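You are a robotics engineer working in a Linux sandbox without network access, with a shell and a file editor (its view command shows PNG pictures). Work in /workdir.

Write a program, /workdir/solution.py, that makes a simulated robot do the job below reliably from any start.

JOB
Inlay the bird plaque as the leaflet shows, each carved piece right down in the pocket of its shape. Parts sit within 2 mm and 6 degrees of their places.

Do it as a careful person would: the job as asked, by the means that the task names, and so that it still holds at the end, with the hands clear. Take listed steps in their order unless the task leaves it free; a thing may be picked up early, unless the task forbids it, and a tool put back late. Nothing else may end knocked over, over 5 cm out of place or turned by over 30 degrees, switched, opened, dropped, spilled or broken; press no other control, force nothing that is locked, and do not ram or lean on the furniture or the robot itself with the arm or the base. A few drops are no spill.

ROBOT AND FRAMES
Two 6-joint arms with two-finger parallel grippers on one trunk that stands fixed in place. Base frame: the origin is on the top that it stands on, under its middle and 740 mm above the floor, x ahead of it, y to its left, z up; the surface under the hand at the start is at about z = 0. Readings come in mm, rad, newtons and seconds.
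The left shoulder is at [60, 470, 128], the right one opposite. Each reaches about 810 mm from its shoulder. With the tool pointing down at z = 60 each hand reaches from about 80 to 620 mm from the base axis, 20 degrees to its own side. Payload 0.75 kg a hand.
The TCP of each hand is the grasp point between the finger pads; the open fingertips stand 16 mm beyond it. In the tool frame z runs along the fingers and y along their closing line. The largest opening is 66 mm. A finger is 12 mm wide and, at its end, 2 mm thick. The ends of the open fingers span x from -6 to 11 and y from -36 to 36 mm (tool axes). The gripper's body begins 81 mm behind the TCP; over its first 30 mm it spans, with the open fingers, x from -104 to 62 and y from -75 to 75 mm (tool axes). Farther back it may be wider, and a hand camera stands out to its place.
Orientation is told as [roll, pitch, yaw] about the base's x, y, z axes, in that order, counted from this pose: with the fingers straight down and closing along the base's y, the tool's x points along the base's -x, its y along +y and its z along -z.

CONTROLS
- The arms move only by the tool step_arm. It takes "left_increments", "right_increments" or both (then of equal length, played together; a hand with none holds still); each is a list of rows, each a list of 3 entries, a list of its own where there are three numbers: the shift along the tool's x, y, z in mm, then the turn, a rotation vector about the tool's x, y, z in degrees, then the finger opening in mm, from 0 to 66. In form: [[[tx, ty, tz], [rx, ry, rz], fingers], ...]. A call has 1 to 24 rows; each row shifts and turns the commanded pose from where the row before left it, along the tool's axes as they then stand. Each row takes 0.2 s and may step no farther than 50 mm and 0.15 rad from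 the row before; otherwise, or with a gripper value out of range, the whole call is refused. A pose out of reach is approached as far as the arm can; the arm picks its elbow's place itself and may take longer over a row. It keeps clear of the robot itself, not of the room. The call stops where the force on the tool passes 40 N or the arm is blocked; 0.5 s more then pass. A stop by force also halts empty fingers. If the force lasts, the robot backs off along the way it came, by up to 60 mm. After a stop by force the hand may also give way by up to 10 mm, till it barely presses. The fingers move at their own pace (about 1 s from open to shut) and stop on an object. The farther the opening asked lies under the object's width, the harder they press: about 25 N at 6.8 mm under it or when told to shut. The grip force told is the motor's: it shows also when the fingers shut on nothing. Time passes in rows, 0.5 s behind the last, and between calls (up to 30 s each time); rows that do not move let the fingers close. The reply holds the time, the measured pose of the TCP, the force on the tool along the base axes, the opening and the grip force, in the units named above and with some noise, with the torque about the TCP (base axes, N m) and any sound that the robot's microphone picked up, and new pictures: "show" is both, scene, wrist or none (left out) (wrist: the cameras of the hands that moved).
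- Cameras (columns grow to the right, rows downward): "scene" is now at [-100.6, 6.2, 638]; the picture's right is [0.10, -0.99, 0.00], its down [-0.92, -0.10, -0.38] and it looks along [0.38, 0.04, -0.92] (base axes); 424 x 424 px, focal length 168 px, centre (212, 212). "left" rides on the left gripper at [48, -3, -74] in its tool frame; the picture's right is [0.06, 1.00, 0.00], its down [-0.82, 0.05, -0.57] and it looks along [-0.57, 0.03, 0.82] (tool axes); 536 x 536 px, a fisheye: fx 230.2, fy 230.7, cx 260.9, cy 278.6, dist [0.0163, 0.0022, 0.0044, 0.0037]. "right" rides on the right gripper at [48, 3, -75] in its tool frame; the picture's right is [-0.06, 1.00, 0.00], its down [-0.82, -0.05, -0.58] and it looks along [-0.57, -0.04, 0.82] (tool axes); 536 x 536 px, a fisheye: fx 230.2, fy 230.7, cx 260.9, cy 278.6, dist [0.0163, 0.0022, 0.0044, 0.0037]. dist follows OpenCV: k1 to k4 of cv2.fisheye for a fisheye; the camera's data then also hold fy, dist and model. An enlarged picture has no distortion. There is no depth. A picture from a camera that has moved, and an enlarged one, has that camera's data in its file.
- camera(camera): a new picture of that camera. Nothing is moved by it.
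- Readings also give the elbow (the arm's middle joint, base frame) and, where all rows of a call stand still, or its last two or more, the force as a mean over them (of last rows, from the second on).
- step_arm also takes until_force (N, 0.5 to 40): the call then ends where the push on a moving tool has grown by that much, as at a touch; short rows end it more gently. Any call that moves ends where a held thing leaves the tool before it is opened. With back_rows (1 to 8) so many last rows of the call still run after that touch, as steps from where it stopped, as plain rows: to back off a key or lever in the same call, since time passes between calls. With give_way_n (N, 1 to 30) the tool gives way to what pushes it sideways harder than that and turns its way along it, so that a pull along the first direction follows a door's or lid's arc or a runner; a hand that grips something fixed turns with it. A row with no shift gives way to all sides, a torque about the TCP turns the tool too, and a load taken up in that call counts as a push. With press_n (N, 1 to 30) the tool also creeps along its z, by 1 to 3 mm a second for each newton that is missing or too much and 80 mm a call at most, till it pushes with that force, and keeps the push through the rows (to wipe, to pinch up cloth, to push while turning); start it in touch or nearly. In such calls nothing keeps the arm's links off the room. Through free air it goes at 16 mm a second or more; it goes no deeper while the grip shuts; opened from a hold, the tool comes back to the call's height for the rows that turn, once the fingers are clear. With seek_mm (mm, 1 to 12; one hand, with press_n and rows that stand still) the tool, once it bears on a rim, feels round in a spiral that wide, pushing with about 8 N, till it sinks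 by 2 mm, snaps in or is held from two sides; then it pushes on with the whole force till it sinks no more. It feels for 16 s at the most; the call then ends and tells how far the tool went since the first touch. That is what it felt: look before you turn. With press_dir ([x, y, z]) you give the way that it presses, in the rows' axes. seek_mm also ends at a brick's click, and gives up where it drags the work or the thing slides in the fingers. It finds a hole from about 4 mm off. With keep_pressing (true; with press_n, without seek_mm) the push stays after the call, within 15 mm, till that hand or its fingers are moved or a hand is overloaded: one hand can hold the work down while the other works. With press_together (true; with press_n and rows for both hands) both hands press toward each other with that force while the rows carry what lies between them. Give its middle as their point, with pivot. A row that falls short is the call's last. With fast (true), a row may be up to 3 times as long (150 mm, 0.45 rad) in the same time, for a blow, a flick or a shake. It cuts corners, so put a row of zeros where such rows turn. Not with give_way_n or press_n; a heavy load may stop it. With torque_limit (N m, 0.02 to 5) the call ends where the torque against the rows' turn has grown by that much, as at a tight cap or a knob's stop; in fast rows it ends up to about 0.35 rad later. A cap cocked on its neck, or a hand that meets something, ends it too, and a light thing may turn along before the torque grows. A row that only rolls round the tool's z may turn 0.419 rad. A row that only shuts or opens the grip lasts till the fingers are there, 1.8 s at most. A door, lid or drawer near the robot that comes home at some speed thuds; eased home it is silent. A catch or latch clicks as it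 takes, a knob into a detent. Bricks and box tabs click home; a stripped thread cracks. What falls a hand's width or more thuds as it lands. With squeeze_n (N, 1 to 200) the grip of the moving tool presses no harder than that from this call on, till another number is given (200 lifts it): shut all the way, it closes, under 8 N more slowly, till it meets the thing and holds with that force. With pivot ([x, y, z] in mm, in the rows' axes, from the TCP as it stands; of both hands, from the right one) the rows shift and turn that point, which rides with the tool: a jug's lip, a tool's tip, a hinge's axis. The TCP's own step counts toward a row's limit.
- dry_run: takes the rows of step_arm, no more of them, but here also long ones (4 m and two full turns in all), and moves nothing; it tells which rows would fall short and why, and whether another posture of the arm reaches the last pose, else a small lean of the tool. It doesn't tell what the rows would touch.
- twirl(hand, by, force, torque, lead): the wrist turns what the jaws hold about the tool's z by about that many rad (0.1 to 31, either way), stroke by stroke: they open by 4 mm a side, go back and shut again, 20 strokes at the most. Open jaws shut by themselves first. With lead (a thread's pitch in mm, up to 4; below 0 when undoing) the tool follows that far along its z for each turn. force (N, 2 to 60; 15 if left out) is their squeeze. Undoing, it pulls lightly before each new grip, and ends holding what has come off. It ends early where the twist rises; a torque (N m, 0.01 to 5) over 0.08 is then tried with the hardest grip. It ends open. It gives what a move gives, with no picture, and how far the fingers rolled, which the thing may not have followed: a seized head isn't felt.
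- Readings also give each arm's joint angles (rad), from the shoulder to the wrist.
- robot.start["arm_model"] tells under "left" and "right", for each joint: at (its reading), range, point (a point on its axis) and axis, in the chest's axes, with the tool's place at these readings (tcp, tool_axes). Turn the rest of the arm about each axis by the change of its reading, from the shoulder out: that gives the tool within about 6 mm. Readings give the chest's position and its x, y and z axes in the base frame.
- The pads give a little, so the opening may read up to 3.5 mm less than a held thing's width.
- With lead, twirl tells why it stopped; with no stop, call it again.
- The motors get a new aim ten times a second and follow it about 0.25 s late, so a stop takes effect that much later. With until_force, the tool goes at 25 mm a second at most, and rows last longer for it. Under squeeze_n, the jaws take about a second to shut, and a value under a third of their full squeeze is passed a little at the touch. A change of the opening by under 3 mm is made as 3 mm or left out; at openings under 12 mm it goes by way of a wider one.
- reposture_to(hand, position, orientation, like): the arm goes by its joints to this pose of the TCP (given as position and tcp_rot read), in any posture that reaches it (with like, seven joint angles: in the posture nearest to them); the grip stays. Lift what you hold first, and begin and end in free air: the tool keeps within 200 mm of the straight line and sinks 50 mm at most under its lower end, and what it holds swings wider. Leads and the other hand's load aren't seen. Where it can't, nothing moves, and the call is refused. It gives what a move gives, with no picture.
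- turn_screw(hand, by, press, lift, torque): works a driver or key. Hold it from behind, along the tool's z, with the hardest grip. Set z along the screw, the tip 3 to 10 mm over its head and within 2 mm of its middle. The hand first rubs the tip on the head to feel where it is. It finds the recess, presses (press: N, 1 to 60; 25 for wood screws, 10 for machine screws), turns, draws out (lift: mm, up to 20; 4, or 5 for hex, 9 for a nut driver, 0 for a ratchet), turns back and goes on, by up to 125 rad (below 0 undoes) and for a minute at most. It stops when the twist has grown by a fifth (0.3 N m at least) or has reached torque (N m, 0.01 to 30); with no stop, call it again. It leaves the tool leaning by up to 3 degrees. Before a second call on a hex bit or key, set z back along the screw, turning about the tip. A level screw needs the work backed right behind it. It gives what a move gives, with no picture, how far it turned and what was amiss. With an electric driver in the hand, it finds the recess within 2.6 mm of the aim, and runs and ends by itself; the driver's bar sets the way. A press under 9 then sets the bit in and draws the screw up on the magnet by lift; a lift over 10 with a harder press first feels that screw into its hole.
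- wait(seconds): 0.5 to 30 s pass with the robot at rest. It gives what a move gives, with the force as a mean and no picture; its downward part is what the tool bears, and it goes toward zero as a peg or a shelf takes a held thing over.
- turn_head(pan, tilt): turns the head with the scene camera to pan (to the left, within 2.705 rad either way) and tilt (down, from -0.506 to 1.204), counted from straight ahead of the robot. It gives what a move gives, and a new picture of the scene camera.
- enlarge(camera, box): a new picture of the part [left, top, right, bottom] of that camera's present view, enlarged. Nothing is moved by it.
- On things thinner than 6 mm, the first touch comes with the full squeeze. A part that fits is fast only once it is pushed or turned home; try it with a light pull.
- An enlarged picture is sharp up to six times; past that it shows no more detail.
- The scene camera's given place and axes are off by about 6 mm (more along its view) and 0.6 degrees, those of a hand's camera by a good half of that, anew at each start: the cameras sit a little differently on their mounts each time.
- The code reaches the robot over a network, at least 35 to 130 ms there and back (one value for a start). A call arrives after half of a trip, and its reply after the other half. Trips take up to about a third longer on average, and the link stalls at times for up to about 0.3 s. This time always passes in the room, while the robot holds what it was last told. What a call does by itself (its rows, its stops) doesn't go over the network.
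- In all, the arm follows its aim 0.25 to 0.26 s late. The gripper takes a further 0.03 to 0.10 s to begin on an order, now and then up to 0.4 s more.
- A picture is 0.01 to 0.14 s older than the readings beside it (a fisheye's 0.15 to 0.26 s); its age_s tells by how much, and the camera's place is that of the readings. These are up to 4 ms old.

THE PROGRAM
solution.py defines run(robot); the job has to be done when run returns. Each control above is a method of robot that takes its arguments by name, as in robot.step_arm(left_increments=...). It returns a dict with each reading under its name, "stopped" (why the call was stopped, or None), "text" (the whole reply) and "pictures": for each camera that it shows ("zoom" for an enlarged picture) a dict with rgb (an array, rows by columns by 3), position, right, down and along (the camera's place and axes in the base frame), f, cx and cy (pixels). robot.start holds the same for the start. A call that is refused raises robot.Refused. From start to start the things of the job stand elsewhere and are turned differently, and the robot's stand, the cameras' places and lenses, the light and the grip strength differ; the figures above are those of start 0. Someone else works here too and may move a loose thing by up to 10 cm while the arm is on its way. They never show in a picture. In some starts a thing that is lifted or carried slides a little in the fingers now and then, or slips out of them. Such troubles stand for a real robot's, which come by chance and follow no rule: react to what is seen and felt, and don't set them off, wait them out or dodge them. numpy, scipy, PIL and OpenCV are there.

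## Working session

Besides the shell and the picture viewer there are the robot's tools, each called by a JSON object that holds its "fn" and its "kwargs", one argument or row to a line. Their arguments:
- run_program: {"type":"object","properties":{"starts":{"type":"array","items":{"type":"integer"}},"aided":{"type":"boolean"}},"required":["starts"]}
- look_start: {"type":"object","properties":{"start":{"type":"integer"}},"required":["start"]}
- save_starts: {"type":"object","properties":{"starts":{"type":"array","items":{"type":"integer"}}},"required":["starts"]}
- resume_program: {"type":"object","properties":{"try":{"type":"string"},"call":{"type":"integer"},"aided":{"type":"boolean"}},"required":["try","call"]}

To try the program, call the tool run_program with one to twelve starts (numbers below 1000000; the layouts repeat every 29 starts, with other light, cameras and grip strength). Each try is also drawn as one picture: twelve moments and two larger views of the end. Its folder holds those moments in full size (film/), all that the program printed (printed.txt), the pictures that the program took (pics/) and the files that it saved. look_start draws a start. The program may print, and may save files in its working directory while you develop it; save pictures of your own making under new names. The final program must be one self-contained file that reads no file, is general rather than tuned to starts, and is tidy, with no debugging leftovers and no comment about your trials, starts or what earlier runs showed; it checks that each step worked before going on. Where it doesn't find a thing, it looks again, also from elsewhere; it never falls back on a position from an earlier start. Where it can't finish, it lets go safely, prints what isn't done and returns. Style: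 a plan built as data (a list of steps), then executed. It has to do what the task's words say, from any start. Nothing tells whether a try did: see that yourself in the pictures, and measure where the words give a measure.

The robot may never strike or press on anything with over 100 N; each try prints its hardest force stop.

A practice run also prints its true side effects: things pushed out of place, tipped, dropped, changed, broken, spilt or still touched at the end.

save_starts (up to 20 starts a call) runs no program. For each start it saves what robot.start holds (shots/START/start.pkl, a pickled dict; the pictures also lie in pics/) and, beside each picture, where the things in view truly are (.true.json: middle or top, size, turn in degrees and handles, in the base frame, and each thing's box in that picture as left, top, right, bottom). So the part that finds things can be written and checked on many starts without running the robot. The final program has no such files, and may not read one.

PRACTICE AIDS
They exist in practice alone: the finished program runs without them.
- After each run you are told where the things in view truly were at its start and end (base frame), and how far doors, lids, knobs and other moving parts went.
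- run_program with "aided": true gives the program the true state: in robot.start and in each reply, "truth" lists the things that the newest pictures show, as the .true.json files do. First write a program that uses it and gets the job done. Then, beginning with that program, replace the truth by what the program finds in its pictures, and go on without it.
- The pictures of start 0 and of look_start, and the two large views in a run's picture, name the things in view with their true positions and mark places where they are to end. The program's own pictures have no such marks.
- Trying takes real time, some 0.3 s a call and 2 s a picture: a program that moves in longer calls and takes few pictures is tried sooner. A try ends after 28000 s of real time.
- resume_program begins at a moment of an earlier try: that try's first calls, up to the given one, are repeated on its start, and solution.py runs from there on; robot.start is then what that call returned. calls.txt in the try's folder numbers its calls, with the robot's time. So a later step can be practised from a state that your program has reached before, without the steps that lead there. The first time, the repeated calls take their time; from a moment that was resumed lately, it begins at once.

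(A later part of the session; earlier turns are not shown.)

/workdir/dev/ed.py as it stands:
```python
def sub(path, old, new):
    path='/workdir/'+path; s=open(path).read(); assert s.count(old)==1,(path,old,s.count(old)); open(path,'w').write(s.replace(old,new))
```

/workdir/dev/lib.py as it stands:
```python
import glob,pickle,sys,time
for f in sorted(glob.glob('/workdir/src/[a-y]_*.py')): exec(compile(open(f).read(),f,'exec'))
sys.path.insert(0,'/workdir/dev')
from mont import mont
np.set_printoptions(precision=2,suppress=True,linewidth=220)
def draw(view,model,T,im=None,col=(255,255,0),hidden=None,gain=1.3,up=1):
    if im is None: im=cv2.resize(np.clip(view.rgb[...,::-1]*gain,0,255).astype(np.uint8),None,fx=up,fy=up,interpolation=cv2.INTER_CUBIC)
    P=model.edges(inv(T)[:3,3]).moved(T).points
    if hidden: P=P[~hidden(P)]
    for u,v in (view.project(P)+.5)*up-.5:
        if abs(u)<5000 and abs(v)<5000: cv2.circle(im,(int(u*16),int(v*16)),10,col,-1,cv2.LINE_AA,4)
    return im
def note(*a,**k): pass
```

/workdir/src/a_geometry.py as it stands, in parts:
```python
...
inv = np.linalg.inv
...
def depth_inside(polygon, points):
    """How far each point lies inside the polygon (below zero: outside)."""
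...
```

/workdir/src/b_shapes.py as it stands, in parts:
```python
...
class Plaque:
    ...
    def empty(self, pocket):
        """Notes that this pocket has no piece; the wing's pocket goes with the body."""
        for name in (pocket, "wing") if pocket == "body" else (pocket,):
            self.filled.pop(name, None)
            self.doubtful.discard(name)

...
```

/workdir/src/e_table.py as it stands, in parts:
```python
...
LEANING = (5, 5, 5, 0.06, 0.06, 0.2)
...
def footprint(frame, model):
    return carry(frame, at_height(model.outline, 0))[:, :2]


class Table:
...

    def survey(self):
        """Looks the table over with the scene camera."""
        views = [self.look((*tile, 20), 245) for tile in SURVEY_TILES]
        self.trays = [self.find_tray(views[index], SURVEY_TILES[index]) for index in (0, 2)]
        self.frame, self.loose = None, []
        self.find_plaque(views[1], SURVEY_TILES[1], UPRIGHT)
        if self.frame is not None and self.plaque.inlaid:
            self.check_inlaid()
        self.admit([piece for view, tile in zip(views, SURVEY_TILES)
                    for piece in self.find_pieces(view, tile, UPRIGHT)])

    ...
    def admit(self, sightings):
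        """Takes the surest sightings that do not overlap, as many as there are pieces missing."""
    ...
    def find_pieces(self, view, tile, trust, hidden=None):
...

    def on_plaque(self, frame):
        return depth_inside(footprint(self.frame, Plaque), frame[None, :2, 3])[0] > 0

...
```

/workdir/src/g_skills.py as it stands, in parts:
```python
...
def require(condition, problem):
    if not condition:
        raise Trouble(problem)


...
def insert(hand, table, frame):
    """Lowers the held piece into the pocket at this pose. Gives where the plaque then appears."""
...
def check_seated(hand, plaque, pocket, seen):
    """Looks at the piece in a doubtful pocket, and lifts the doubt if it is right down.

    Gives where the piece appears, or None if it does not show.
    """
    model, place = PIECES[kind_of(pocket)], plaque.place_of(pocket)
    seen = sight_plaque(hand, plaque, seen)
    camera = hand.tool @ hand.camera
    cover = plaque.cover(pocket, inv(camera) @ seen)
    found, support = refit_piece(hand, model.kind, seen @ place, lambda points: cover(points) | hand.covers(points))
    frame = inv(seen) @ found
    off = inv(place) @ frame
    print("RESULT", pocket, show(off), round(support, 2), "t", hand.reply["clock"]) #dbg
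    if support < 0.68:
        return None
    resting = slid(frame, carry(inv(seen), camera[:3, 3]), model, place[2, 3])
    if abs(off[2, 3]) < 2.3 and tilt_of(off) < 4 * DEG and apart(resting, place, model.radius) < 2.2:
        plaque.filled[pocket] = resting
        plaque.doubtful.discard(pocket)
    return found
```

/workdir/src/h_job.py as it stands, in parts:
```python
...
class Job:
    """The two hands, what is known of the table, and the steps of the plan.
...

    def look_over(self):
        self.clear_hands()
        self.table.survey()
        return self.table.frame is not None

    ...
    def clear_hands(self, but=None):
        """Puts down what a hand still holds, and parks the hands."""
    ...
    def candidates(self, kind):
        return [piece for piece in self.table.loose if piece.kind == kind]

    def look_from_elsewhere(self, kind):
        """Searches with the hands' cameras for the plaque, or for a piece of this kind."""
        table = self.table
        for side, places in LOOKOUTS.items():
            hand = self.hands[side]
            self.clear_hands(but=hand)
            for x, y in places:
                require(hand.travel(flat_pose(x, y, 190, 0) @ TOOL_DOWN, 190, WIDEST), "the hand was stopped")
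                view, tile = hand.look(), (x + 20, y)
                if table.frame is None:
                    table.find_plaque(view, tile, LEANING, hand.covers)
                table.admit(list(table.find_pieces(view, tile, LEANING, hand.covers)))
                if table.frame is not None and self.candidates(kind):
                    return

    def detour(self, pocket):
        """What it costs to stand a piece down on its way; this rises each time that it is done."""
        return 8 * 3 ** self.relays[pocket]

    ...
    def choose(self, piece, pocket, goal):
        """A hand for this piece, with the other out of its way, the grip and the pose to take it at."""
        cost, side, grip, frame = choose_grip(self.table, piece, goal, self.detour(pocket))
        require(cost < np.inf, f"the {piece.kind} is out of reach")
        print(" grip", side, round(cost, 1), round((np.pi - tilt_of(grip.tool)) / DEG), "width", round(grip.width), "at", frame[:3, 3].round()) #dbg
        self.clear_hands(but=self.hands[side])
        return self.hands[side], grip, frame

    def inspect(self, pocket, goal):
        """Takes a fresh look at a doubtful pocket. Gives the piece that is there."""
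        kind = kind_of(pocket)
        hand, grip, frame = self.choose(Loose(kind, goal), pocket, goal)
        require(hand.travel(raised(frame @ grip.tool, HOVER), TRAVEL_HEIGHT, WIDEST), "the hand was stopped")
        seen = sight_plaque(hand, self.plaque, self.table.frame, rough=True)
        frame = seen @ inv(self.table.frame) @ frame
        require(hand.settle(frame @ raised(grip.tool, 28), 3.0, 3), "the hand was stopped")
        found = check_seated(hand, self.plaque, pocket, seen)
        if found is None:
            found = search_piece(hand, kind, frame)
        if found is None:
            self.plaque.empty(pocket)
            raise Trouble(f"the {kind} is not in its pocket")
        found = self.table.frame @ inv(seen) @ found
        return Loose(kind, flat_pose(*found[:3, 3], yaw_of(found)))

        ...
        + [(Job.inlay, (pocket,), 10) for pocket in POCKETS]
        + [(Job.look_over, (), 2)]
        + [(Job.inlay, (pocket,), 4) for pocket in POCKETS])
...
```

```bash
cd /workdir && grep -h "held" runs/01[345]*/log.txt | cut -c1-140 | awk '{print}' | sort -k3,3 | awk 'NR%4==0' | head -60; cat dev/k5.py dev/ed.py
```

```text
#1869   held berry 0.75 moved [0.17 0.28 0.22 | 1.3 -1.0 -0.0] width 16.8 17.7
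#1952   held berry 0.76 moved [-0.09 0.01 0.14 | 0.1 0.1 -0.0] width 16.8 17.7
#1971   held berry 0.8 moved [0.03 -0.00 0.07 | -0.1 -0.1 -0.0] width 16.7 17.7
#2027   held berry 0.75 moved [1.47 0.31 -0.84 | 0.8 -2.7 -0.0] width 16.8 17.7
#2046   held berry 0.82 moved [0.00 0.02 0.03 | 0.1 0.1 0.0] width 16.7 17.7
#2086   held berry 0.75 moved [-0.06 0.22 0.27 | 0.9 -0.2 -0.0] width 16.8 17.7
#2097   held berry 0.72 moved [0.03 -0.05 0.01 | -0.2 -0.3 0.0] width 16.7 17.7
#2124   held berry 0.72 moved [1.51 0.23 -0.61 | 0.0 -1.4 -0.0] width 16.8 17.7
#2133   held berry 0.77 moved [-0.32 -0.01 1.15 | 1.1 -1.8 0.0] width 16.8 17.7
#2166   held berry 0.76 moved [1.48 0.18 0.14 | 0.4 -2.6 0.0] width 16.8 17.7
#2184   held berry 0.8 moved [0.02 0.01 -0.30 | 0.0 -0.2 -0.0] width 16.8 17.7
#2222   held berry 0.72 moved [-0.05 0.02 0.68 | 0.8 -2.1 -0.0] width 16.8 17.7
#2231   held berry 0.87 moved [0.02 -0.00 -0.31 | 0.1 0.1 0.0] width 16.8 17.7
#2266   held berry 0.78 moved [-0.03 0.20 -0.15 | 0.6 0.2 0.0] width 16.8 17.7
#2297   held berry 0.81 moved [1.28 0.41 1.07 | 0.3 -1.0 -0.0] width 16.8 17.7
#2329   held berry 0.83 moved [-1.43 -0.31 0.25 | -0.1 1.2 0.0] width 16.8 17.7
#2356   held berry 0.75 moved [0.01 -0.03 -0.05 | -0.1 -0.1 0.0] width 16.8 17.7
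#2365   held berry 0.67 moved [1.49 0.34 -0.43 | 1.9 -4.8 -0.0] width 16.8 17.7
#2401   held berry 0.79 moved [0.04 -0.13 -0.00 | 0.7 -2.9 -0.0] width 16.8 17.7
#2413   held berry 0.7 moved [0.08 0.00 0.27 | 0.2 0.4 0.0] width 16.8 17.7
#2444   held berry 0.73 moved [0.20 0.07 -0.57 | 0.4 -0.7 0.0] width 16.8 17.7
#2479   held berry 0.7 moved [0.06 0.06 -0.24 | 0.5 -0.9 -0.0] width 16.8 17.7
#2517   held berry 0.68 moved [-0.05 0.04 0.10 | 0.2 0.2 0.0] width 16.8 17.7
#2549   held berry 0.74 moved [-0.25 -0.00 -1.03 | 0.8 -1.0 -0.0] width 16.8 17.7
#2585   held berry 0.67 moved [0.00 -0.01 -0.04 | 0.1 0.0 0.0] width 16.8 17.7
#2620   held berry 0.73 moved [-0.07 0.00 0.16 | -0.0 0.0 -0.0] width 16.8 17.7
#2652   held berry 0.82 moved [0.37 -0.02 -1.01 | 0.5 -1.0 -0.0] width 16.8 17.7
#458   held berry 0.84 moved [-0.06 -0.01 0.05 | -0.2 0.1 -0.0] width 17.0 18.0
#489   held berry 0.91 moved [1.22 0.21 0.01 | -0.0 -0.1 0.0] width 16.7 18.0
#536   held berry 0.93 moved [0.44 0.22 -0.55 | 0.5 -2.0 -0.0] width 16.8 18.0
#544   held berry 0.75 moved [-1.09 -0.84 0.43 | -2.9 3.9 -0.0] width 16.8 18.0
#574   held berry 0.86 moved [-0.07 0.03 0.07 | 0.0 -0.1 0.0] width 16.6 18.0
#600   held berry 0.82 moved [1.31 0.33 -0.13 | 0.2 -0.4 0.0] width 16.6 18.0
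#19   held body 0.92 moved [-0.55 0.92 0.12 | 0.2 0.1 0.1] width 43.2 43.6
#20   held body 0.97 moved [0.13 -0.16 0.19 | -0.1 -0.4 -0.2] width 43.2 43.6
#21   held body 0.95 moved [1.37 -2.56 -0.24 | 1.7 1.1 -0.7] width 42.0 43.6
#24   held body 0.95 moved [-0.08 -0.02 -0.07 | -0.2 0.1 -0.2] width 42.6 43.6
#27   held body 0.87 moved [-0.01 0.01 0.06 | 0.0 0.0 -0.0] width 43.3 43.6
#29   held body 0.98 moved [-0.03 0.07 -0.10 | 0.1 -0.1 -0.1] width 42.9 43.8
#33   held body 0.95 moved [-0.02 -0.06 0.09 | -0.0 0.1 0.0] width 43.5 43.8
#37   held body 0.94 moved [0.14 -0.63 0.96 | 0.3 0.7 0.2] width 42.6 43.6
#1013   held branch 0.88 moved [4.97 -0.44 -1.68 | 0.7 -1.2 0.3] width 13.4 14.6
#1057   held branch 0.76 moved [0.75 0.18 -1.24 | 1.4 -0.7 0.0] width 13.7 14.6
#1103   held branch 0.84 moved [-0.29 -0.20 1.29 | -1.8 -0.4 -0.0] width 13.7 14.6
#150   held branch 0.8 moved [-2.81 0.24 1.60 | -0.3 -0.9 0.2] width 13.4 15.1
#159   held branch 0.91 moved [-0.12 0.03 1.24 | 0.0 1.1 0.2] width 13.5 15.1
#172   held branch 0.9 moved [3.72 -0.75 -1.39 | -1.7 -3.8 0.4] width 13.4 15.1
#192   held branch 0.79 moved [-0.11 -0.20 -0.64 | -0.9 0.5 0.1] width 13.5 14.6
#255   held branch 0.84 moved [-0.52 0.91 0.55 | 3.3 0.9 0.0] width 13.5 14.6
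#349   held branch 0.83 moved [-0.28 -0.19 0.06 | -1.0 -0.1 -0.3] width 13.5 14.6
#444   held branch 0.8 moved [0.66 -0.44 -2.86 | -1.9 -4.5 0.2] width 13.6 14.6
#456   held branch 0.82 moved [-0.10 -0.06 -1.81 | -0.2 1.7 0.1] width 13.5 14.6
#492   held branch 0.8 moved [0.01 0.05 -0.43 | 0.4 0.1 0.1] width 13.6 14.6
#503   held branch 0.77 moved [0.17 0.12 1.46 | 0.8 -1.7 -0.1] width 13.8 14.6
#536   held branch 0.76 moved [-0.03 -0.00 -2.28 | 0.2 1.6 0.4] width 13.5 14.6
#544   held branch 0.78 moved [-0.10 -0.03 0.72 | 0.1 -0.3 0.1] width 13.6 14.6
#563   held branch 0.83 moved [0.30 -0.22 0.67 | -1.7 -5.1 0.2] width 13.6 14.6
#580   held branch 0.83 moved [-0.10 0.16 -1.77 | 0.8 1.5 0.1] width 13.5 14.6
#586   held branch 0.74 moved [-1.01 -0.12 1.14 | -1.3 1.2 0.3] width 13.5 14.6
#612   held branch 0.85 moved [-0.24 0.09 0.44 | 0.2 -0.2 0.1] width 13.6 14.6
from v2 import *
import lib
from show import load,pic
R={k:([],[]) for k in PIECES}
def views(run):
    if run.startswith('011'): return [o['pictures']['zoom'] for t,o in pickle.load(open(f'/workdir/runs/{run}/log.pkl','rb')) if t=='scene']
    C=load(run)[0]; return [pic(run,i+1) for i,c in enumerate(C) if c[1].get('camera')=='scene'][:3]
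for run in sys.argv[1:]:
    s=int(run.split('start')[1]); TR=truths(s%29); V=views(run)
    class Rb:
        start=pickle.load(open(f'/workdir/shots/{s%29}/start.pkl','rb')); it=iter(V)
        def enlarge(self,**k): return {'pictures':{'zoom':next(self.it)}}
    cands=[]
    lib.print=lambda *a: cands.append(a) if a[0]=='   cand' else None
    T=Table(Rb()); t0=time.time(); T.survey()
    for _,k,p,txt in cands:
        d=min([norm(c[:2]-p[:2]) for n,c,y in TR if n==k]+[99]); R[k][int(d>25)].append([*map(float,txt.split()),s,p[2]])
    miss=[n for n,c,y in TR if n in PIECES and not any(p.kind==n and norm(p.frame[:2,3]-c[:2])<25 for p in T.loose)]
    print(run,'%.1fs'%(time.time()-t0),len(T.loose),'missing',miss)
for k,(a,b) in R.items():
    a=np.array(a); print(k,'true n',len(a),'min',a[:,:3].min(0),'min prod %.2f'%(a[:,0]*a[:,1]*a[:,2]**.5).min(), 'false',len(b),[(x[:3],x[3],int(x[4])) for x in sorted(b,key=lambda x:-x[0]*x[1]*x[2]**.5)[:3]])
def sub(path, old, new):
    path='/workdir/'+path; s=open(path).read(); assert s.count(old)==1,(path,old,s.count(old)); open(path,'w').write(s.replace(old,new))
```

```bash
cd /workdir && cat > /tmp/e.py <<'EOF'
import sys; sys.path.insert(0,'/workdir/dev')
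from ed import sub
sub('src/e_table.py','''    def survey(self):
        """Looks the table over with the scene camera."""''','''    def survey(self, recheck):
        """Looks the table over with the scene camera; to recheck is to look at the inlaid pieces too."""''')
sub('src/e_table.py','if self.frame is not None and self.plaque.inlaid:','if recheck and self.frame is not None:')
sub('src/h_job.py','''    def look_over(self):
        self.clear_hands()
        self.table.survey()''','''    def look_over(self, recheck=False):
        self.clear_hands()
        self.table.survey(recheck)''')
sub('src/h_job.py','[(Job.look_over, (), 2)]','[(Job.look_over, (True,), 2)]')
sub('src/h_job.py','''                table.admit(list(table.find_pieces(view, tile, LEANING, hand.covers)))
                if table.frame is not None and self.candidates(kind):
                    return
''','''                if table.frame is not None:
                    table.admit([piece for piece in table.find_pieces(view, tile, LEANING, hand.covers)
                                 if not table.on_plaque(piece.frame, 15)])
                    if self.candidates(kind):
                        return
''')
sub('src/e_table.py','''    def on_plaque(self, frame):
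        return depth_inside(footprint(self.frame, Plaque), frame[None, :2, 3])[0] > 0''','''    def on_plaque(self, frame, margin=0):
        return depth_inside(footprint(self.frame, Plaque), frame[None, :2, 3])[0] > -margin''')
sub('src/g_skills.py','''    if support < 0.68:
        return None
    resting''','''    if support < 0.68 or off[2, 3] < -3.5:
        return None
    resting''')
sub('src/h_job.py','''        if found is None:
            self.plaque.empty(pocket)''','''        if found is None or (inv(frame) @ found)[2, 3] < -3.5 - 10 * (pocket == "wing"):
            self.plaque.empty(pocket)''')
sub('src/h_job.py','require(cost < np.inf, f"the {piece.kind} is out of reach")','require(cost < 150 + self.detour(pocket), f"the {piece.kind} is out of reach")')
EOF
python3 /tmp/e.py && sed -i 's/T.survey()/T.survey(False)/' dev/k5.py && dev/build.sh && echo ok
```

```text
ok
```

{"fn": "run_program", "kwargs": {
  "starts": [35,36,40,41,43,44,46,47,49,50,53,54]
}}

```text
start 35: the program ran to its end; ended at 632 s after 578 calls; force stops 0; side effects: none; picture: runs/016_start35/film.png
truly, at the start (base frame, mm): walnut plaque middle [313.0, 35.0, 12.0], turned -82.0 degrees; bird body middle [401.0, 350.0, 16.0], turned -102.0 degrees; bird wing middle [411.0, 245.0, 15.0], turned -65.0 degrees; bird tail middle [325.0, 234.0, 16.0], turned -125.0 degrees; branch middle [282.0, 351.0, 15.0], turned -80.0 degrees; long leaf middle [401.0, -187.0, 15.0], turned -90.0 degrees; long leaf middle [400.0, -264.0, 15.0], turned -105.0 degrees; long leaf middle [400.0, -340.0, 15.0], turned -150.0 degrees; short leaf middle [296.0, -188.0, 15.0], turned -120.0 degrees; short leaf middle [296.0, -263.0, 15.0], turned -80.0 degrees; short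 leaf middle [296.0, -338.0, 15.0], turned -25.0 degrees; berry middle [188.0, 335.0, 9.0], turned 67.0 degrees; berry middle [260.0, 215.0, 15.0], turned -90.0 degrees; bird tray middle [355.0, 305.0, 8.0], turned -90.0 degrees; leaf tray middle [355.0, -265.0, 8.0], turned -90.0 degrees; leaflet middle [606.0, 27.0, 133.0], turned -91.0 degrees
truly, at the end (base frame, mm): walnut plaque middle [313.0, 35.0, 12.0], turned -83.0 degrees; bird body middle [327.0, 45.0, 28.0], turned -83.0 degrees; bird wing middle [320.0, 36.0, 41.0], turned -83.0 degrees; bird tail middle [269.0, 6.0, 28.0], turned -83.0 degrees; branch middle [269.0, 64.0, 27.0], turned -91.0 degrees; long leaf middle [322.0, 105.0, 27.0], turned -67.0 degrees; long leaf middle [383.0, -19.0, 27.0], turned -118.0 degrees; long leaf middle [279.0, -40.0, 27.0], turned 137.0 degrees; short leaf middle [377.0, 110.0, 27.0], turned -48.0 degrees; short leaf middle [329.0, -33.0, 27.0], turned -162.0 degrees; short leaf middle [231.0, 93.0, 27.0], turned 42.0 degrees; berry middle [234.0, 38.0, 27.0], turned 102.0 degrees; berry middle [393.0, 25.0, 27.0], turned -110.0 degrees; bird tray middle [355.0, 305.0, 8.0], turned -90.0 degrees; leaf tray middle [355.0, -265.0, 8.0], turned -90.0 degrees; duster middle [321.0, -521.0, 19.0], its own corners [[269.0, -541.0, 7.0], [227.0, -470.0, 1.0], [316.0, -547.0, 44.0], [369.0, -599.0, 1.0]], 21% lying open
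#429 Looking again: the short leaf is not where it was.
#578 Done: every piece is inlaid.

start 36: the program ran to its end; ended at 1009 s after 812 calls; force stops 26, the hardest at 65 N; side effects: none; picture: runs/016_start36/film.png
truly, at the start (base frame, mm): walnut plaque middle [364.0, 37.0, 12.0], turned -91.0 degrees; bird body middle [397.0, 355.0, 16.0], turned -101.0 degrees; bird wing middle [409.0, 251.0, 15.0], turned -64.0 degrees; bird tail middle [323.0, 238.0, 16.0], turned -124.0 degrees; branch middle [278.0, 354.0, 15.0], turned -79.0 degrees; long leaf middle [401.0, -187.0, 15.0], turned -90.0 degrees; long leaf middle [400.0, -263.0, 15.0], turned -105.0 degrees; long leaf middle [400.0, -340.0, 15.0], turned -150.0 degrees; short leaf middle [296.0, -188.0, 15.0], turned -120.0 degrees; short leaf middle [296.0, -263.0, 15.0], turned -80.0 degrees; short leaf middle [296.0, -338.0, 15.0], turned -25.0 degrees; berry middle [221.0, 325.0, 15.0], turned -103.0 degrees; berry middle [258.0, 218.0, 15.0], turned -89.0 degrees; leaf tray middle [355.0, -265.0, 8.0], turned -90.0 degrees; bird tray middle [352.0, 310.0, 8.0], turned -89.0 degrees; leaflet middle [615.0, 59.0, 133.0], turned -88.0 degrees
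truly, at the end (base frame, mm): walnut plaque middle [359.0, 100.0, 12.0], turned -89.0 degrees; bird body middle [374.0, 107.0, 28.0], turned -89.0 degrees; bird wing middle [366.0, 99.0, 41.0], turned -90.0 degrees; bird tail middle [312.0, 75.0, 28.0], turned -89.0 degrees; branch middle [318.0, 134.0, 27.0], turned -98.0 degrees; long leaf middle [421.0, 38.0, 27.0], turned -124.0 degrees; long leaf middle [377.0, 167.0, 27.0], turned -75.0 degrees; long leaf middle [317.0, 30.0, 27.0], turned 131.0 degrees; short leaf middle [432.0, 166.0, 27.0], turned -53.0 degrees; short leaf middle [368.0, 30.0, 27.0], turned -169.0 degrees; short leaf middle [284.0, 166.0, 27.0], turned 36.0 degrees; berry middle [281.0, 110.0, 27.0], turned -137.0 degrees; berry middle [437.0, 81.0, 27.0], turned 160.0 degrees; bird tray middle [349.0, 335.0, 8.0], turned -89.0 degrees; leaf tray middle [386.0, -171.0, 8.0], turned -90.0 degrees; duster middle [321.0, -521.0, 19.0], its own corners [[269.0, -541.0, 7.0], [227.0, -470.0, 1.0], [317.0, -547.0, 44.0], [369.0, -599.0, 1.0]], 21% lying open
Looking again: the hand was stopped on its way.
#478 Looking again: the short leaf is not between the fingers.
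#484 STOP right stopped in row 15 (right hand): the force on the tool passed its limit at 47 N (the readings are from after the stop) (hand on the other arm); the commanded pose is now the measured one [-15.   2. -52.]
#484 Looking again: the hand was stopped on its way.
#490 STOP right stopped in row 15 (right hand): the force on the tool passed its limit at 51 N (the readings are from after the stop) (hand on the other arm); the commanded pose is now the measured one [-18.   1. -52.]
#490 Looking again: the hand was stopped on its way.
#496 STOP right stopped in row 14 (right hand): the force on the tool passed its limit at 53 N (the readings are from after the stop) (hand on the other arm); the commanded pose is now the measured one [-15.   6. -54.]
#496 Looking again: the hand was stopped on its way.
#502 STOP right stopped in row 15 (right hand): the force on the tool passed its limit at 51 N (the readings are from after the stop) (hand on the other arm); the commanded pose is now the measured one [-10.   2. -41.]
#502 Looking again: the hand was stopped on its way.
#508 STOP right stopped in row 15 (right hand): the force on the tool passed its limit at 44 N (the readings are from after the stop) (hand on the other arm); the commanded pose is now the measured one [ -8.  -0. -31.]
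#508 Looking again: the hand was stopped on its way.
#516 STOP right stopped in row 3 (right hand): the force on the tool passed its limit at 50 N (the readings are from after the stop) (hand on the other arm); the commanded pose is now the measured one [-23. -28. -75.]
#516 Looking again: the hand was stopped at the short leaf.
#524 STOP right stopped in row 3 (right hand): the force on the tool passed its limit at 45 N (the readings are from after the stop) (hand on the other arm); the commanded pose is now the measured one [-23. -28. -71.]
#524 Looking again: the hand was stopped at the short leaf.
#532 STOP right stopped in row 5 (right hand): the force on the tool passed its limit at 46 N (the readings are from after the stop) (hand on the other arm); the commanded pose is now the measured one [-19. -31. -54.]
#532 Looking again: the hand was stopped at the short leaf.
#538 STOP lag left [-32. -85.  43.]
#538 Looking again: the hand was stopped on its way.
#539 STOP lag left [-41. -85.  54.]
#540 STOP lag left [ 29.  -4. -58.]
#812 Done: every piece is inlaid.

start 40: the program ran to its end; ended at 533 s after 496 calls; force stops 0; side effects: none; picture: runs/016_start40/film.png
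truly, at the start (base frame, mm): walnut plaque middle [281.0, 27.0, 12.0], turned -95.0 degrees; bird body middle [401.0, 350.0, 16.0], turned -102.0 degrees; bird wing middle [411.0, 245.0, 15.0], turned -65.0 degrees; bird tail middle [325.0, 234.0, 16.0], turned -125.0 degrees; branch middle [282.0, 351.0, 15.0], turned -80.0 degrees; long leaf middle [401.0, -187.0, 15.0], turned -90.0 degrees; long leaf middle [400.0, -264.0, 15.0], turned -105.0 degrees; long leaf middle [400.0, -340.0, 15.0], turned -150.0 degrees; short leaf middle [296.0, -188.0, 15.0], turned -120.0 degrees; short leaf middle [296.0, -263.0, 15.0], turned -80.0 degrees; short leaf middle [296.0, -338.0, 15.0], turned -25.0 degrees; berry middle [161.0, 271.0, 9.0], turned -16.0 degrees; berry middle [260.0, 215.0, 15.0], turned -90.0 degrees; leaf tray middle [355.0, -265.0, 8.0], turned -90.0 degrees; bird tray middle [355.0, 305.0, 8.0], turned -90.0 degrees; leaflet middle [612.0, 13.0, 133.0], turned -93.0 degrees
truly, at the end (base frame, mm): walnut plaque middle [281.0, 27.0, 12.0], turned -95.0 degrees; bird body middle [297.0, 34.0, 28.0], turned -95.0 degrees; bird wing middle [287.0, 27.0, 41.0], turned -95.0 degrees; bird tail middle [231.0, 8.0, 28.0], turned -95.0 degrees; branch middle [244.0, 66.0, 27.0], turned -103.0 degrees; long leaf middle [306.0, 92.0, 27.0], turned -80.0 degrees; long leaf middle [337.0, -41.0, 27.0], turned -130.0 degrees; long leaf middle [233.0, -38.0, 27.0], turned 125.0 degrees; short leaf middle [214.0, 101.0, 27.0], turned 29.0 degrees; short leaf middle [360.0, 86.0, 27.0], turned -61.0 degrees; short leaf middle [282.0, -43.0, 27.0], turned -175.0 degrees; berry middle [205.0, 47.0, 27.0], turned -17.0 degrees; berry middle [357.0, 0.0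, 27.0], turned -92.0 degrees; bird tray middle [355.0, 305.0, 8.0], turned -90.0 degrees; leaf tray middle [355.0, -265.0, 8.0], turned -90.0 degrees; duster middle [321.0, -521.0, 19.0], its own corners [[269.0, -541.0, 7.0], [227.0, -470.0, 1.0], [316.0, -547.0, 44.0], [369.0, -599.0, 1.0]], 21% lying open
#496 Done: every piece is inlaid.

start 41: the program ran to its end; ended at 625 s after 581 calls; force stops 0; side effects: none; picture: runs/016_start41/film.png
truly, at the start (base frame, mm): walnut plaque middle [348.0, 20.0, 12.0], turned -86.0 degrees; bird body middle [401.0, 350.0, 16.0], turned -102.0 degrees; bird wing middle [411.0, 245.0, 15.0], turned -65.0 degrees; bird tail middle [325.0, 234.0, 16.0], turned -125.0 degrees; branch middle [282.0, 351.0, 15.0], turned -80.0 degrees; long leaf middle [401.0, -187.0, 15.0], turned -90.0 degrees; long leaf middle [400.0, -264.0, 15.0], turned -105.0 degrees; long leaf middle [400.0, -340.0, 15.0], turned -150.0 degrees; short leaf middle [296.0, -188.0, 15.0], turned -120.0 degrees; short leaf middle [296.0, -263.0, 15.0], turned -80.0 degrees; short leaf middle [296.0, -338.0, 15.0], turned -25.0 degrees; berry middle [225.0, 327.0, 15.0], turned -112.0 degrees; berry middle [260.0, 215.0, 15.0], turned -90.0 degrees; leaf tray middle [355.0, -265.0, 8.0], turned -90.0 degrees; bird tray middle [355.0, 305.0, 8.0], turned -90.0 degrees; leaflet middle [607.0, 28.0, 133.0], turned -91.0 degrees
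truly, at the end (base frame, mm): walnut plaque middle [348.0, 19.0, 12.0], turned -86.0 degrees; bird body middle [363.0, 28.0, 28.0], turned -86.0 degrees; bird wing middle [356.0, 19.0, 41.0], turned -86.0 degrees; bird tail middle [302.0, -7.0, 28.0], turned -86.0 degrees; branch middle [306.0, 51.0, 27.0], turned -94.0 degrees; long leaf middle [362.0, 88.0, 27.0], turned -71.0 degrees; long leaf middle [414.0, -40.0, 27.0], turned -121.0 degrees; long leaf middle [310.0, -53.0, 27.0], turned 134.0 degrees; short leaf middle [417.0, 91.0, 27.0], turned -51.0 degrees; short leaf middle [360.0, -49.0, 27.0], turned -166.0 degrees; short leaf middle [270.0, 81.0, 27.0], turned 40.0 degrees; berry middle [269.0, 27.0, 27.0], turned 96.0 degrees; berry middle [427.0, 4.0, 27.0], turned -121.0 degrees; bird tray middle [352.0, 305.0, 8.0], turned -90.0 degrees; leaf tray middle [355.0, -265.0, 8.0], turned -90.0 degrees; duster middle [321.0, -521.0, 19.0], its own corners [[269.0, -541.0, 7.0], [227.0, -470.0, 1.0], [316.0, -547.0, 44.0], [369.0, -599.0, 1.0]], 21% lying open
#581 Done: every piece is inlaid.

start 43: the program ran to its end; ended at 600 s after 537 calls; force stops 0; side effects: none; picture: runs/016_start43/film.png
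truly, at the start (base frame, mm): walnut plaque middle [350.0, 32.0, 12.0], turned -81.0 degrees; bird body middle [401.0, 350.0, 16.0], turned -102.0 degrees; bird wing middle [411.0, 246.0, 15.0], turned -65.0 degrees; bird tail middle [325.0, 234.0, 16.0], turned -125.0 degrees; branch middle [281.0, 351.0, 15.0], turned -80.0 degrees; long leaf middle [401.0, -187.0, 15.0], turned -90.0 degrees; long leaf middle [400.0, -263.0, 15.0], turned -105.0 degrees; long leaf middle [400.0, -340.0, 15.0], turned -150.0 degrees; short leaf middle [296.0, -188.0, 15.0], turned -120.0 degrees; short leaf middle [296.0, -263.0, 15.0], turned -80.0 degrees; short leaf middle [296.0, -338.0, 15.0], turned -25.0 degrees; berry middle [243.0, 372.0, 15.0], turned 41.0 degrees; berry middle [260.0, 215.0, 15.0], turned -90.0 degrees; leaf tray middle [355.0, -265.0, 8.0], turned -90.0 degrees; bird tray middle [355.0, 305.0, 8.0], turned -90.0 degrees; leaflet middle [620.0, -8.0, 133.0], turned -91.0 degrees
truly, at the end (base frame, mm): walnut plaque middle [349.0, 30.0, 12.0], turned -81.0 degrees; bird body middle [362.0, 41.0, 28.0], turned -81.0 degrees; bird wing middle [355.0, 31.0, 41.0], turned -80.0 degrees; bird tail middle [306.0, -1.0, 28.0], turned -81.0 degrees; branch middle [304.0, 59.0, 27.0], turned -89.0 degrees; long leaf middle [356.0, 100.0, 27.0], turned -65.0 degrees; long leaf middle [318.0, -46.0, 27.0], turned 140.0 degrees; long leaf middle [421.0, -21.0, 27.0], turned -115.0 degrees; short leaf middle [368.0, -37.0, 27.0], turned -161.0 degrees; short leaf middle [411.0, 108.0, 27.0], turned -46.0 degrees; short leaf middle [265.0, 84.0, 27.0], turned 44.0 degrees; berry middle [270.0, 30.0, 27.0], turned 83.0 degrees; bird tray middle [355.0,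 305.0, 8.0], turned -90.0 degrees; leaf tray middle [355.0, -265.0, 8.0], turned -90.0 degrees; duster middle [321.0, -521.0, 19.0], its own corners [[269.0, -541.0, 7.0], [227.0, -470.0, 1.0], [317.0, -547.0, 44.0], [369.0, -599.0, 1.0]], 21% lying open
#537 Done: every piece is inlaid.

start 44: the program ran to its end; ended at 514 s after 482 calls; force stops 0; side effects: none; picture: runs/016_start44/film.png
truly, at the start (base frame, mm): walnut plaque middle [342.0, 24.0, 12.0], turned -20.0 degrees; bird body middle [401.0, 350.0, 16.0], turned -102.0 degrees; bird wing middle [411.0, 245.0, 15.0], turned -65.0 degrees; bird tail middle [325.0, 234.0, 16.0], turned -125.0 degrees; branch middle [282.0, 351.0, 15.0], turned -80.0 degrees; long leaf middle [395.0, -187.0, 15.0], turned -91.0 degrees; long leaf middle [393.0, -263.0, 15.0], turned -106.0 degrees; long leaf middle [391.0, -339.0, 15.0], turned -151.0 degrees; short leaf middle [290.0, -185.0, 15.0], turned -121.0 degrees; short leaf middle [289.0, -260.0, 15.0], turned -81.0 degrees; short leaf middle [287.0, -335.0, 15.0], turned -26.0 degrees; berry middle [156.0, 253.0, 9.0], turned -19.0 degrees; berry middle [260.0, 215.0, 15.0], turned -90.0 degrees; leaf tray middle [348.0, -263.0, 8.0], turned -91.0 degrees; bird tray middle [355.0, 305.0, 8.0], turned -90.0 degrees; leaflet middle [612.0, 68.0, 133.0], turned -92.0 degrees
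truly, at the end (base frame, mm): walnut plaque middle [342.0, 24.0, 12.0], turned -20.0 degrees; bird body middle [340.0, 40.0, 28.0], turned -20.0 degrees; bird wing middle [346.0, 30.0, 41.0], turned -19.0 degrees; bird tail middle [348.0, -29.0, 28.0], turned -20.0 degrees; branch middle [295.0, -2.0, 27.0], turned -28.0 degrees; long leaf middle [285.0, 64.0, 27.0], turned -5.0 degrees; long leaf middle [422.0, 60.0, 27.0], turned -55.0 degrees; long leaf middle [394.0, -41.0, 27.0], turned -160.0 degrees; short leaf middle [409.0, 8.0, 27.0], turned -100.0 degrees; short leaf middle [305.0, 115.0, 27.0], turned 15.0 degrees; short leaf middle [254.0, -23.0, 27.0], turned 105.0 degrees; berry middle [304.0, -45.0, 27.0], turned 99.0 degrees; berry middle [388.0, 90.0, 27.0], turned -107.0 degrees; bird tray middle [355.0, 305.0, 8.0], turned -90.0 degrees; leaf tray middle [348.0, -263.0, 8.0], turned -91.0 degrees; duster middle [321.0, -521.0, 19.0], its own corners [[269.0, -541.0, 7.0], [227.0, -470.0, 1.0], [316.0, -547.0, 44.0], [369.0, -599.0, 1.0]], 21% lying open
#482 Done: every piece is inlaid.

start 46: the program ran to its end; ended at 922 s after 751 calls; force stops 0; side effects: none; picture: runs/016_start46/film.png
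truly, at the start (base frame, mm): walnut plaque middle [328.0, 16.0, 12.0], turned 177.0 degrees; bird body middle [401.0, 350.0, 16.0], turned -102.0 degrees; bird wing middle [411.0, 246.0, 15.0], turned -65.0 degrees; bird tail middle [325.0, 234.0, 16.0], turned -125.0 degrees; branch middle [281.0, 351.0, 15.0], turned -80.0 degrees; long leaf middle [400.0, -176.0, 15.0], turned -90.0 degrees; long leaf middle [400.0, -252.0, 15.0], turned -105.0 degrees; long leaf middle [399.0, -329.0, 15.0], turned -150.0 degrees; short leaf middle [295.0, -176.0, 15.0], turned -120.0 degrees; short leaf middle [295.0, -252.0, 15.0], turned -80.0 degrees; short leaf middle [295.0, -327.0, 15.0], turned -25.0 degrees; berry middle [235.0, 309.0, 15.0], turned 150.0 degrees; berry middle [260.0, 215.0, 15.0], turned -90.0 degrees; leaf tray middle [354.0, -254.0, 8.0], turned -90.0 degrees; bird tray middle [355.0, 305.0, 8.0], turned -90.0 degrees; leaflet middle [609.0, 22.0, 133.0], turned -92.0 degrees
truly, at the end (base frame, mm): walnut plaque middle [328.0, 16.0, 12.0], turned 177.0 degrees; bird body middle [387.0, 321.0, 27.0], turned -161.0 degrees; bird wing middle [411.0, 246.0, 15.0], turned -65.0 degrees; bird tail middle [306.0, 65.0, 28.0], turned 177.0 degrees; branch middle [365.0, 54.0, 27.0], turned 169.0 degrees; long leaf middle [261.0, 62.0, 27.0], turned 37.0 degrees; long leaf middle [263.0, -43.0, 27.0], turned 142.0 degrees; long leaf middle [395.0, -5.0, 27.0], turned -168.0 degrees; short leaf middle [399.0, 86.0, 27.0], turned -59.0 degrees; short leaf middle [391.0, -60.0, 27.0], turned -148.0 degrees; short leaf middle [259.0, 12.0, 27.0], turned 97.0 degrees; berry middle [345.0, 93.0, 27.0], turned 103.0 degrees; berry middle [305.0, -61.0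, 27.0], turned -98.0 degrees; bird tray middle [355.0, 305.0, 8.0], turned -90.0 degrees; leaf tray middle [354.0, -254.0, 8.0], turned -90.0 degrees; duster middle [321.0, -521.0, 19.0], its own corners [[269.0, -541.0, 7.0], [227.0, -470.0, 1.0], [317.0, -547.0, 44.0], [369.0, -599.0, 1.0]], 21% lying open
#28 STOP left stopped in row 5 (left hand): the held thing left the tool; the commanded pose is now the measured one [ -58. -309.  -10.]
#28 Looking again: the hand was stopped with the body.
#47 Looking again: no body is to be seen.
#66 Looking again: no body is to be seen.
#85 Looking again: no body is to be seen.
#104 Looking again: no body is to be seen.
#123 Looking again: no body is to be seen.
#142 Looking again: no body is to be seen.
#161 Looking again: no body is to be seen.
#180 Looking again: no body is to be seen.
#199 Looking again: no body is to be seen.
#204 Looking again: the body is not inlaid.
#207 Looking again: the body is not inlaid.
#210 Looking again: the body is not inlaid.
#213 Looking again: the body is not inlaid.
#216 Looking again: the body is not inlaid.
#219 Looking again: the body is not inlaid.
#222 Looking again: the body is not inlaid.
#225 Looking again: the body is not inlaid.
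#228 Looking again: the body is not inlaid.
#231 Looking again: the body is not inlaid.
#677 Looking again: no body is to be seen.
#696 Looking again: no body is to be seen.
#715 Looking again: no body is to be seen.
#734 Looking again: no body is to be seen.
#739 Looking again: the body is not inlaid.
#742 Looking again: the body is not inlaid.
#745 Looking again: the body is not inlaid.
#748 Looking again: the body is not inlaid.
#751 Not done: body, wing

start 47: the program ran to its end; ended at 547 s after 495 calls; force stops 0; side effects: none; picture: runs/016_start47/film.png
truly, at the start (base frame, mm): walnut plaque middle [320.0, 11.0, 12.0], turned -82.0 degrees; bird body middle [401.0, 350.0, 16.0], turned -102.0 degrees; bird wing middle [411.0, 246.0, 15.0], turned -65.0 degrees; bird tail middle [325.0, 234.0, 16.0], turned -125.0 degrees; branch middle [281.0, 351.0, 15.0], turned -80.0 degrees; long leaf middle [401.0, -187.0, 15.0], turned -90.0 degrees; long leaf middle [400.0, -263.0, 15.0], turned -105.0 degrees; long leaf middle [400.0, -340.0, 15.0], turned -150.0 degrees; short leaf middle [296.0, -188.0, 15.0], turned -120.0 degrees; short leaf middle [296.0, -263.0, 15.0], turned -80.0 degrees; short leaf middle [296.0, -338.0, 15.0], turned -25.0 degrees; berry middle [166.0, 258.0, 9.0], turned -23.0 degrees; berry middle [260.0, 215.0, 15.0], turned -90.0 degrees; leaf tray middle [355.0, -265.0, 8.0], turned -90.0 degrees; bird tray middle [355.0, 305.0, 8.0], turned -90.0 degrees; leaflet middle [613.0, 20.0, 133.0], turned -90.0 degrees
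truly, at the end (base frame, mm): walnut plaque middle [319.0, 11.0, 12.0], turned -82.0 degrees; bird body middle [333.0, 21.0, 28.0], turned -82.0 degrees; bird wing middle [326.0, 12.0, 41.0], turned -82.0 degrees; bird tail middle [276.0, -19.0, 28.0], turned -81.0 degrees; branch middle [275.0, 40.0, 27.0], turned -90.0 degrees; long leaf middle [328.0, 81.0, 27.0], turned -66.0 degrees; long leaf middle [390.0, -43.0, 27.0], turned -117.0 degrees; long leaf middle [287.0, -65.0, 27.0], turned 139.0 degrees; short leaf middle [382.0, 86.0, 27.0], turned -48.0 degrees; short leaf middle [336.0, -57.0, 27.0], turned -162.0 degrees; short leaf middle [236.0, 67.0, 27.0], turned 44.0 degrees; berry middle [241.0, 12.0, 27.0], turned -107.0 degrees; bird tray middle [355.0, 305.0, 8.0], turned -90.0 degrees; leaf tray middle [355.0, -265.0, 8.0], turned -90.0 degrees; duster middle [321.0, -521.0, 19.0], its own corners [[269.0, -541.0, 7.0], [227.0, -470.0, 1.0], [317.0, -547.0, 44.0], [369.0, -599.0, 1.0]], 21% lying open; leaflet middle [613.0, 20.0, 133.0], turned -90.0 degrees
#495 Done: every piece is inlaid.

start 49: the program ran to its end; ended at 1003 s after 844 calls; force stops 0; side effects: none; picture: runs/016_start49/film.png
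truly, at the start (base frame, mm): walnut plaque middle [334.0, 25.0, 12.0], turned -77.0 degrees; bird body middle [401.0, 350.0, 16.0], turned -102.0 degrees; bird wing middle [411.0, 246.0, 15.0], turned -65.0 degrees; bird tail middle [325.0, 234.0, 16.0], turned -125.0 degrees; branch middle [281.0, 351.0, 15.0], turned -80.0 degrees; long leaf middle [401.0, -187.0, 15.0], turned -90.0 degrees; long leaf middle [400.0, -263.0, 15.0], turned -105.0 degrees; long leaf middle [400.0, -340.0, 15.0], turned -150.0 degrees; short leaf middle [296.0, -188.0, 15.0], turned -120.0 degrees; short leaf middle [296.0, -263.0, 15.0], turned -80.0 degrees; short leaf middle [296.0, -338.0, 15.0], turned -25.0 degrees; berry middle [145.0, 263.0, 9.0], turned 70.0 degrees; berry middle [260.0, 215.0, 15.0], turned -90.0 degrees; bird tray middle [355.0, 305.0, 8.0], turned -90.0 degrees; leaflet middle [610.0, 25.0, 133.0], turned -93.0 degrees; leaf tray middle [355.0, -265.0, 8.0], turned -90.0 degrees
truly, at the end (base frame, mm): walnut plaque middle [334.0, 26.0, 12.0], turned -77.0 degrees; bird body middle [347.0, 37.0, 28.0], turned -77.0 degrees; bird wing middle [340.0, 27.0, 41.0], turned -77.0 degrees; bird tail middle [293.0, -8.0, 28.0], turned -77.0 degrees; branch middle [287.0, 51.0, 27.0], turned -85.0 degrees; long leaf middle [307.0, -53.0, 27.0], turned 143.0 degrees; long leaf middle [337.0, 95.0, 27.0], turned -62.0 degrees; long leaf middle [409.0, -22.0, 27.0], turned -112.0 degrees; short leaf middle [391.0, 106.0, 27.0], turned -43.0 degrees; short leaf middle [357.0, -40.0, 27.0], turned -157.0 degrees; short leaf middle [247.0, 74.0, 27.0], turned 48.0 degrees; berry middle [255.0, 20.0, 27.0], turned 15.0 degrees; berry middle [414.0, 23.0,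 27.0], turned -100.0 degrees; bird tray middle [355.0, 305.0, 8.0], turned -90.0 degrees; leaf tray middle [355.0, -265.0, 8.0], turned -90.0 degrees; duster middle [321.0, -521.0, 19.0], its own corners [[269.0, -541.0, 7.0], [227.0, -470.0, 1.0], [317.0, -547.0, 44.0], [369.0, -599.0, 1.0]], 21% lying open
#200 Looking again: the long leaf is not where it was.
#481 Looking again: the plaque is not where it was.
#548 Looking again: the plaque is not where it was.
#617 Looking again: the plaque is not where it was.
#692 Looking again: the plaque is not where it was.
#726 Looking again: the plaque is not where it was.
#844 Done: every piece is inlaid.

start 50: the program ran to its end; ended at 582 s after 559 calls; force stops 0; side effects: none; picture: runs/016_start50/film.png
truly, at the start (base frame, mm): walnut plaque middle [293.0, 30.0, 12.0], turned -107.0 degrees; bird body middle [401.0, 350.0, 16.0], turned -102.0 degrees; bird wing middle [411.0, 245.0, 15.0], turned -65.0 degrees; bird tail middle [325.0, 234.0, 16.0], turned -125.0 degrees; branch middle [282.0, 351.0, 15.0], turned -80.0 degrees; long leaf middle [401.0, -187.0, 15.0], turned -90.0 degrees; long leaf middle [400.0, -264.0, 15.0], turned -105.0 degrees; long leaf middle [400.0, -340.0, 15.0], turned -150.0 degrees; short leaf middle [296.0, -188.0, 15.0], turned -120.0 degrees; short leaf middle [296.0, -263.0, 15.0], turned -80.0 degrees; short leaf middle [296.0, -338.0, 15.0], turned -25.0 degrees; berry middle [225.0, 382.0, 15.0], turned -90.0 degrees; berry middle [260.0, 215.0, 15.0], turned -90.0 degrees; leaf tray middle [355.0, -265.0, 8.0], turned -90.0 degrees; bird tray middle [355.0, 305.0, 8.0], turned -90.0 degrees; leaflet middle [616.0, 26.0, 133.0], turned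 -90.0 degrees
truly, at the end (base frame, mm): walnut plaque middle [293.0, 30.0, 12.0], turned -107.0 degrees; bird body middle [310.0, 33.0, 28.0], turned -107.0 degrees; bird wing middle [299.0, 28.0, 41.0], turned -107.0 degrees; bird tail middle [240.0, 21.0, 28.0], turned -107.0 degrees; branch middle [265.0, 74.0, 27.0], turned -115.0 degrees; long leaf middle [330.0, 89.0, 27.0], turned -92.0 degrees; long leaf middle [334.0, -48.0, 27.0], turned -142.0 degrees; long leaf middle [231.0, -25.0, 27.0], turned 113.0 degrees; short leaf middle [280.0, -38.0, 27.0], turned 173.0 degrees; short leaf middle [383.0, 72.0, 27.0], turned -72.0 degrees; short leaf middle [241.0, 115.0, 27.0], turned 19.0 degrees; berry middle [222.0, 64.0, 27.0], turned -90.0 degrees; berry middle [362.0, -12.0, 27.0], turned -105.0 degrees; bird tray middle [352.0, 306.0, 8.0], turned -90.0 degrees; leaf tray middle [355.0, -265.0, 8.0], turned -90.0 degrees; duster middle [321.0, -521.0, 19.0], its own corners [[269.0, -541.0, 7.0], [227.0, -470.0, 1.0], [316.0, -547.0, 44.0], [369.0, -599.0, 1.0]], 21% lying open
#559 Done: every piece is inlaid.

start 53: the program ran to its end; ended at 638 s after 583 calls; force stops 0; side effects: none; picture: runs/016_start53/film.png
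truly, at the start (base frame, mm): walnut plaque middle [359.0, 13.0, 12.0], turned -14.0 degrees; bird body middle [401.0, 350.0, 16.0], turned -102.0 degrees; bird wing middle [411.0, 245.0, 15.0], turned -65.0 degrees; bird tail middle [325.0, 234.0, 16.0], turned -125.0 degrees; branch middle [282.0, 351.0, 15.0], turned -80.0 degrees; long leaf middle [401.0, -187.0, 15.0], turned -90.0 degrees; long leaf middle [400.0, -264.0, 15.0], turned -105.0 degrees; long leaf middle [400.0, -340.0, 15.0], turned -150.0 degrees; short leaf middle [296.0, -188.0, 15.0], turned -120.0 degrees; short leaf middle [296.0, -263.0, 15.0], turned -80.0 degrees; short leaf middle [296.0, -338.0, 15.0], turned -25.0 degrees; berry middle [235.0, 366.0, 15.0], turned -179.0 degrees; berry middle [260.0, 215.0, 15.0], turned -90.0 degrees; leaf tray middle [355.0, -265.0, 8.0], turned -90.0 degrees; bird tray middle [355.0, 305.0, 8.0], turned -90.0 degrees; leaflet middle [614.0, 13.0, 133.0], turned -91.0 degrees
truly, at the end (base frame, mm): walnut plaque middle [359.0, 14.0, 12.0], turned -14.0 degrees; bird body middle [355.0, 30.0, 28.0], turned -14.0 degrees; bird wing middle [360.0, 20.0, 41.0], turned -14.0 degrees; bird tail middle [371.0, -38.0, 28.0], turned -13.0 degrees; branch middle [315.0, -16.0, 27.0], turned -22.0 degrees; long leaf middle [298.0, 47.0, 27.0], turned 1.0 degrees; long leaf middle [435.0, 58.0, 27.0], turned -49.0 degrees; long leaf middle [417.0, -45.0, 27.0], turned -154.0 degrees; short leaf middle [428.0, 5.0, 27.0], turned -94.0 degrees; short leaf middle [313.0, 100.0, 27.0], turned 20.0 degrees; short leaf middle [276.0, -43.0, 27.0], turned 112.0 degrees; berry middle [329.0, -60.0, 27.0], turned -105.0 degrees; berry middle [397.0, 84.0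, 27.0], turned -118.0 degrees; bird tray middle [355.0, 305.0, 8.0], turned -90.0 degrees; leaf tray middle [355.0, -265.0, 8.0], turned -90.0 degrees; duster middle [321.0, -521.0, 19.0], its own corners [[269.0, -541.0, 7.0], [227.0, -470.0, 1.0], [316.0, -547.0, 44.0], [369.0, -599.0, 1.0]], 21% lying open
#583 Done: every piece is inlaid.

start 54: the program ran to its end; ended at 607 s after 538 calls; force stops 0; side effects: none; picture: runs/016_start54/film.png
truly, at the start (base frame, mm): walnut plaque middle [346.0, 9.0, 12.0], turned -177.0 degrees; bird body middle [401.0, 350.0, 16.0], turned -102.0 degrees; bird wing middle [411.0, 245.0, 15.0], turned -65.0 degrees; bird tail middle [325.0, 234.0, 16.0], turned -125.0 degrees; branch middle [282.0, 351.0, 15.0], turned -80.0 degrees; long leaf middle [401.0, -187.0, 15.0], turned -90.0 degrees; long leaf middle [400.0, -264.0, 15.0], turned -105.0 degrees; long leaf middle [400.0, -340.0, 15.0], turned -150.0 degrees; short leaf middle [296.0, -188.0, 15.0], turned -120.0 degrees; short leaf middle [296.0, -263.0, 15.0], turned -80.0 degrees; short leaf middle [296.0, -338.0, 15.0], turned -25.0 degrees; berry middle [236.0, 349.0, 15.0], turned 87.0 degrees; berry middle [260.0, 215.0, 15.0], turned -90.0 degrees; leaf tray middle [355.0, -265.0, 8.0], turned -90.0 degrees; bird tray middle [355.0, 305.0, 8.0], turned -90.0 degrees; leaflet middle [616.0, 0.0, 133.0], turned -91.0 degrees
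truly, at the end (base frame, mm): walnut plaque middle [346.0, 9.0, 12.0], turned -177.0 degrees; bird body middle [354.0, -6.0, 28.0], turned -177.0 degrees; bird wing middle [345.0, 2.0, 41.0], turned -177.0 degrees; bird tail middle [320.0, 55.0, 28.0], turned -177.0 degrees; branch middle [379.0, 50.0, 27.0], turned 174.0 degrees; long leaf middle [415.0, -7.0, 27.0], turned -162.0 degrees; long leaf middle [274.0, 48.0, 27.0], turned 42.0 degrees; long leaf middle [286.0, -56.0, 27.0], turned 148.0 degrees; short leaf middle [415.0, -61.0, 27.0], turned -143.0 degrees; short leaf middle [410.0, 86.0, 27.0], turned -52.0 degrees; short leaf middle [278.0, -3.0, 27.0], turned 103.0 degrees; berry middle [355.0, 87.0, 27.0], turned 3.0 degrees; berry middle [330.0, -71.0, 27.0], turned -99.0 degrees; bird tray middle [355.0, 305.0, 8.0], turned -90.0 degrees; leaf tray middle [355.0, -265.0, 8.0], turned -90.0 degrees; duster middle [321.0, -521.0, 19.0], its own corners [[269.0, -541.0, 7.0], [227.0, -470.0, 1.0], [316.0, -547.0, 44.0], [369.0, -599.0, 1.0]], 21% lying open
#538 Done: every piece is inlaid.
```

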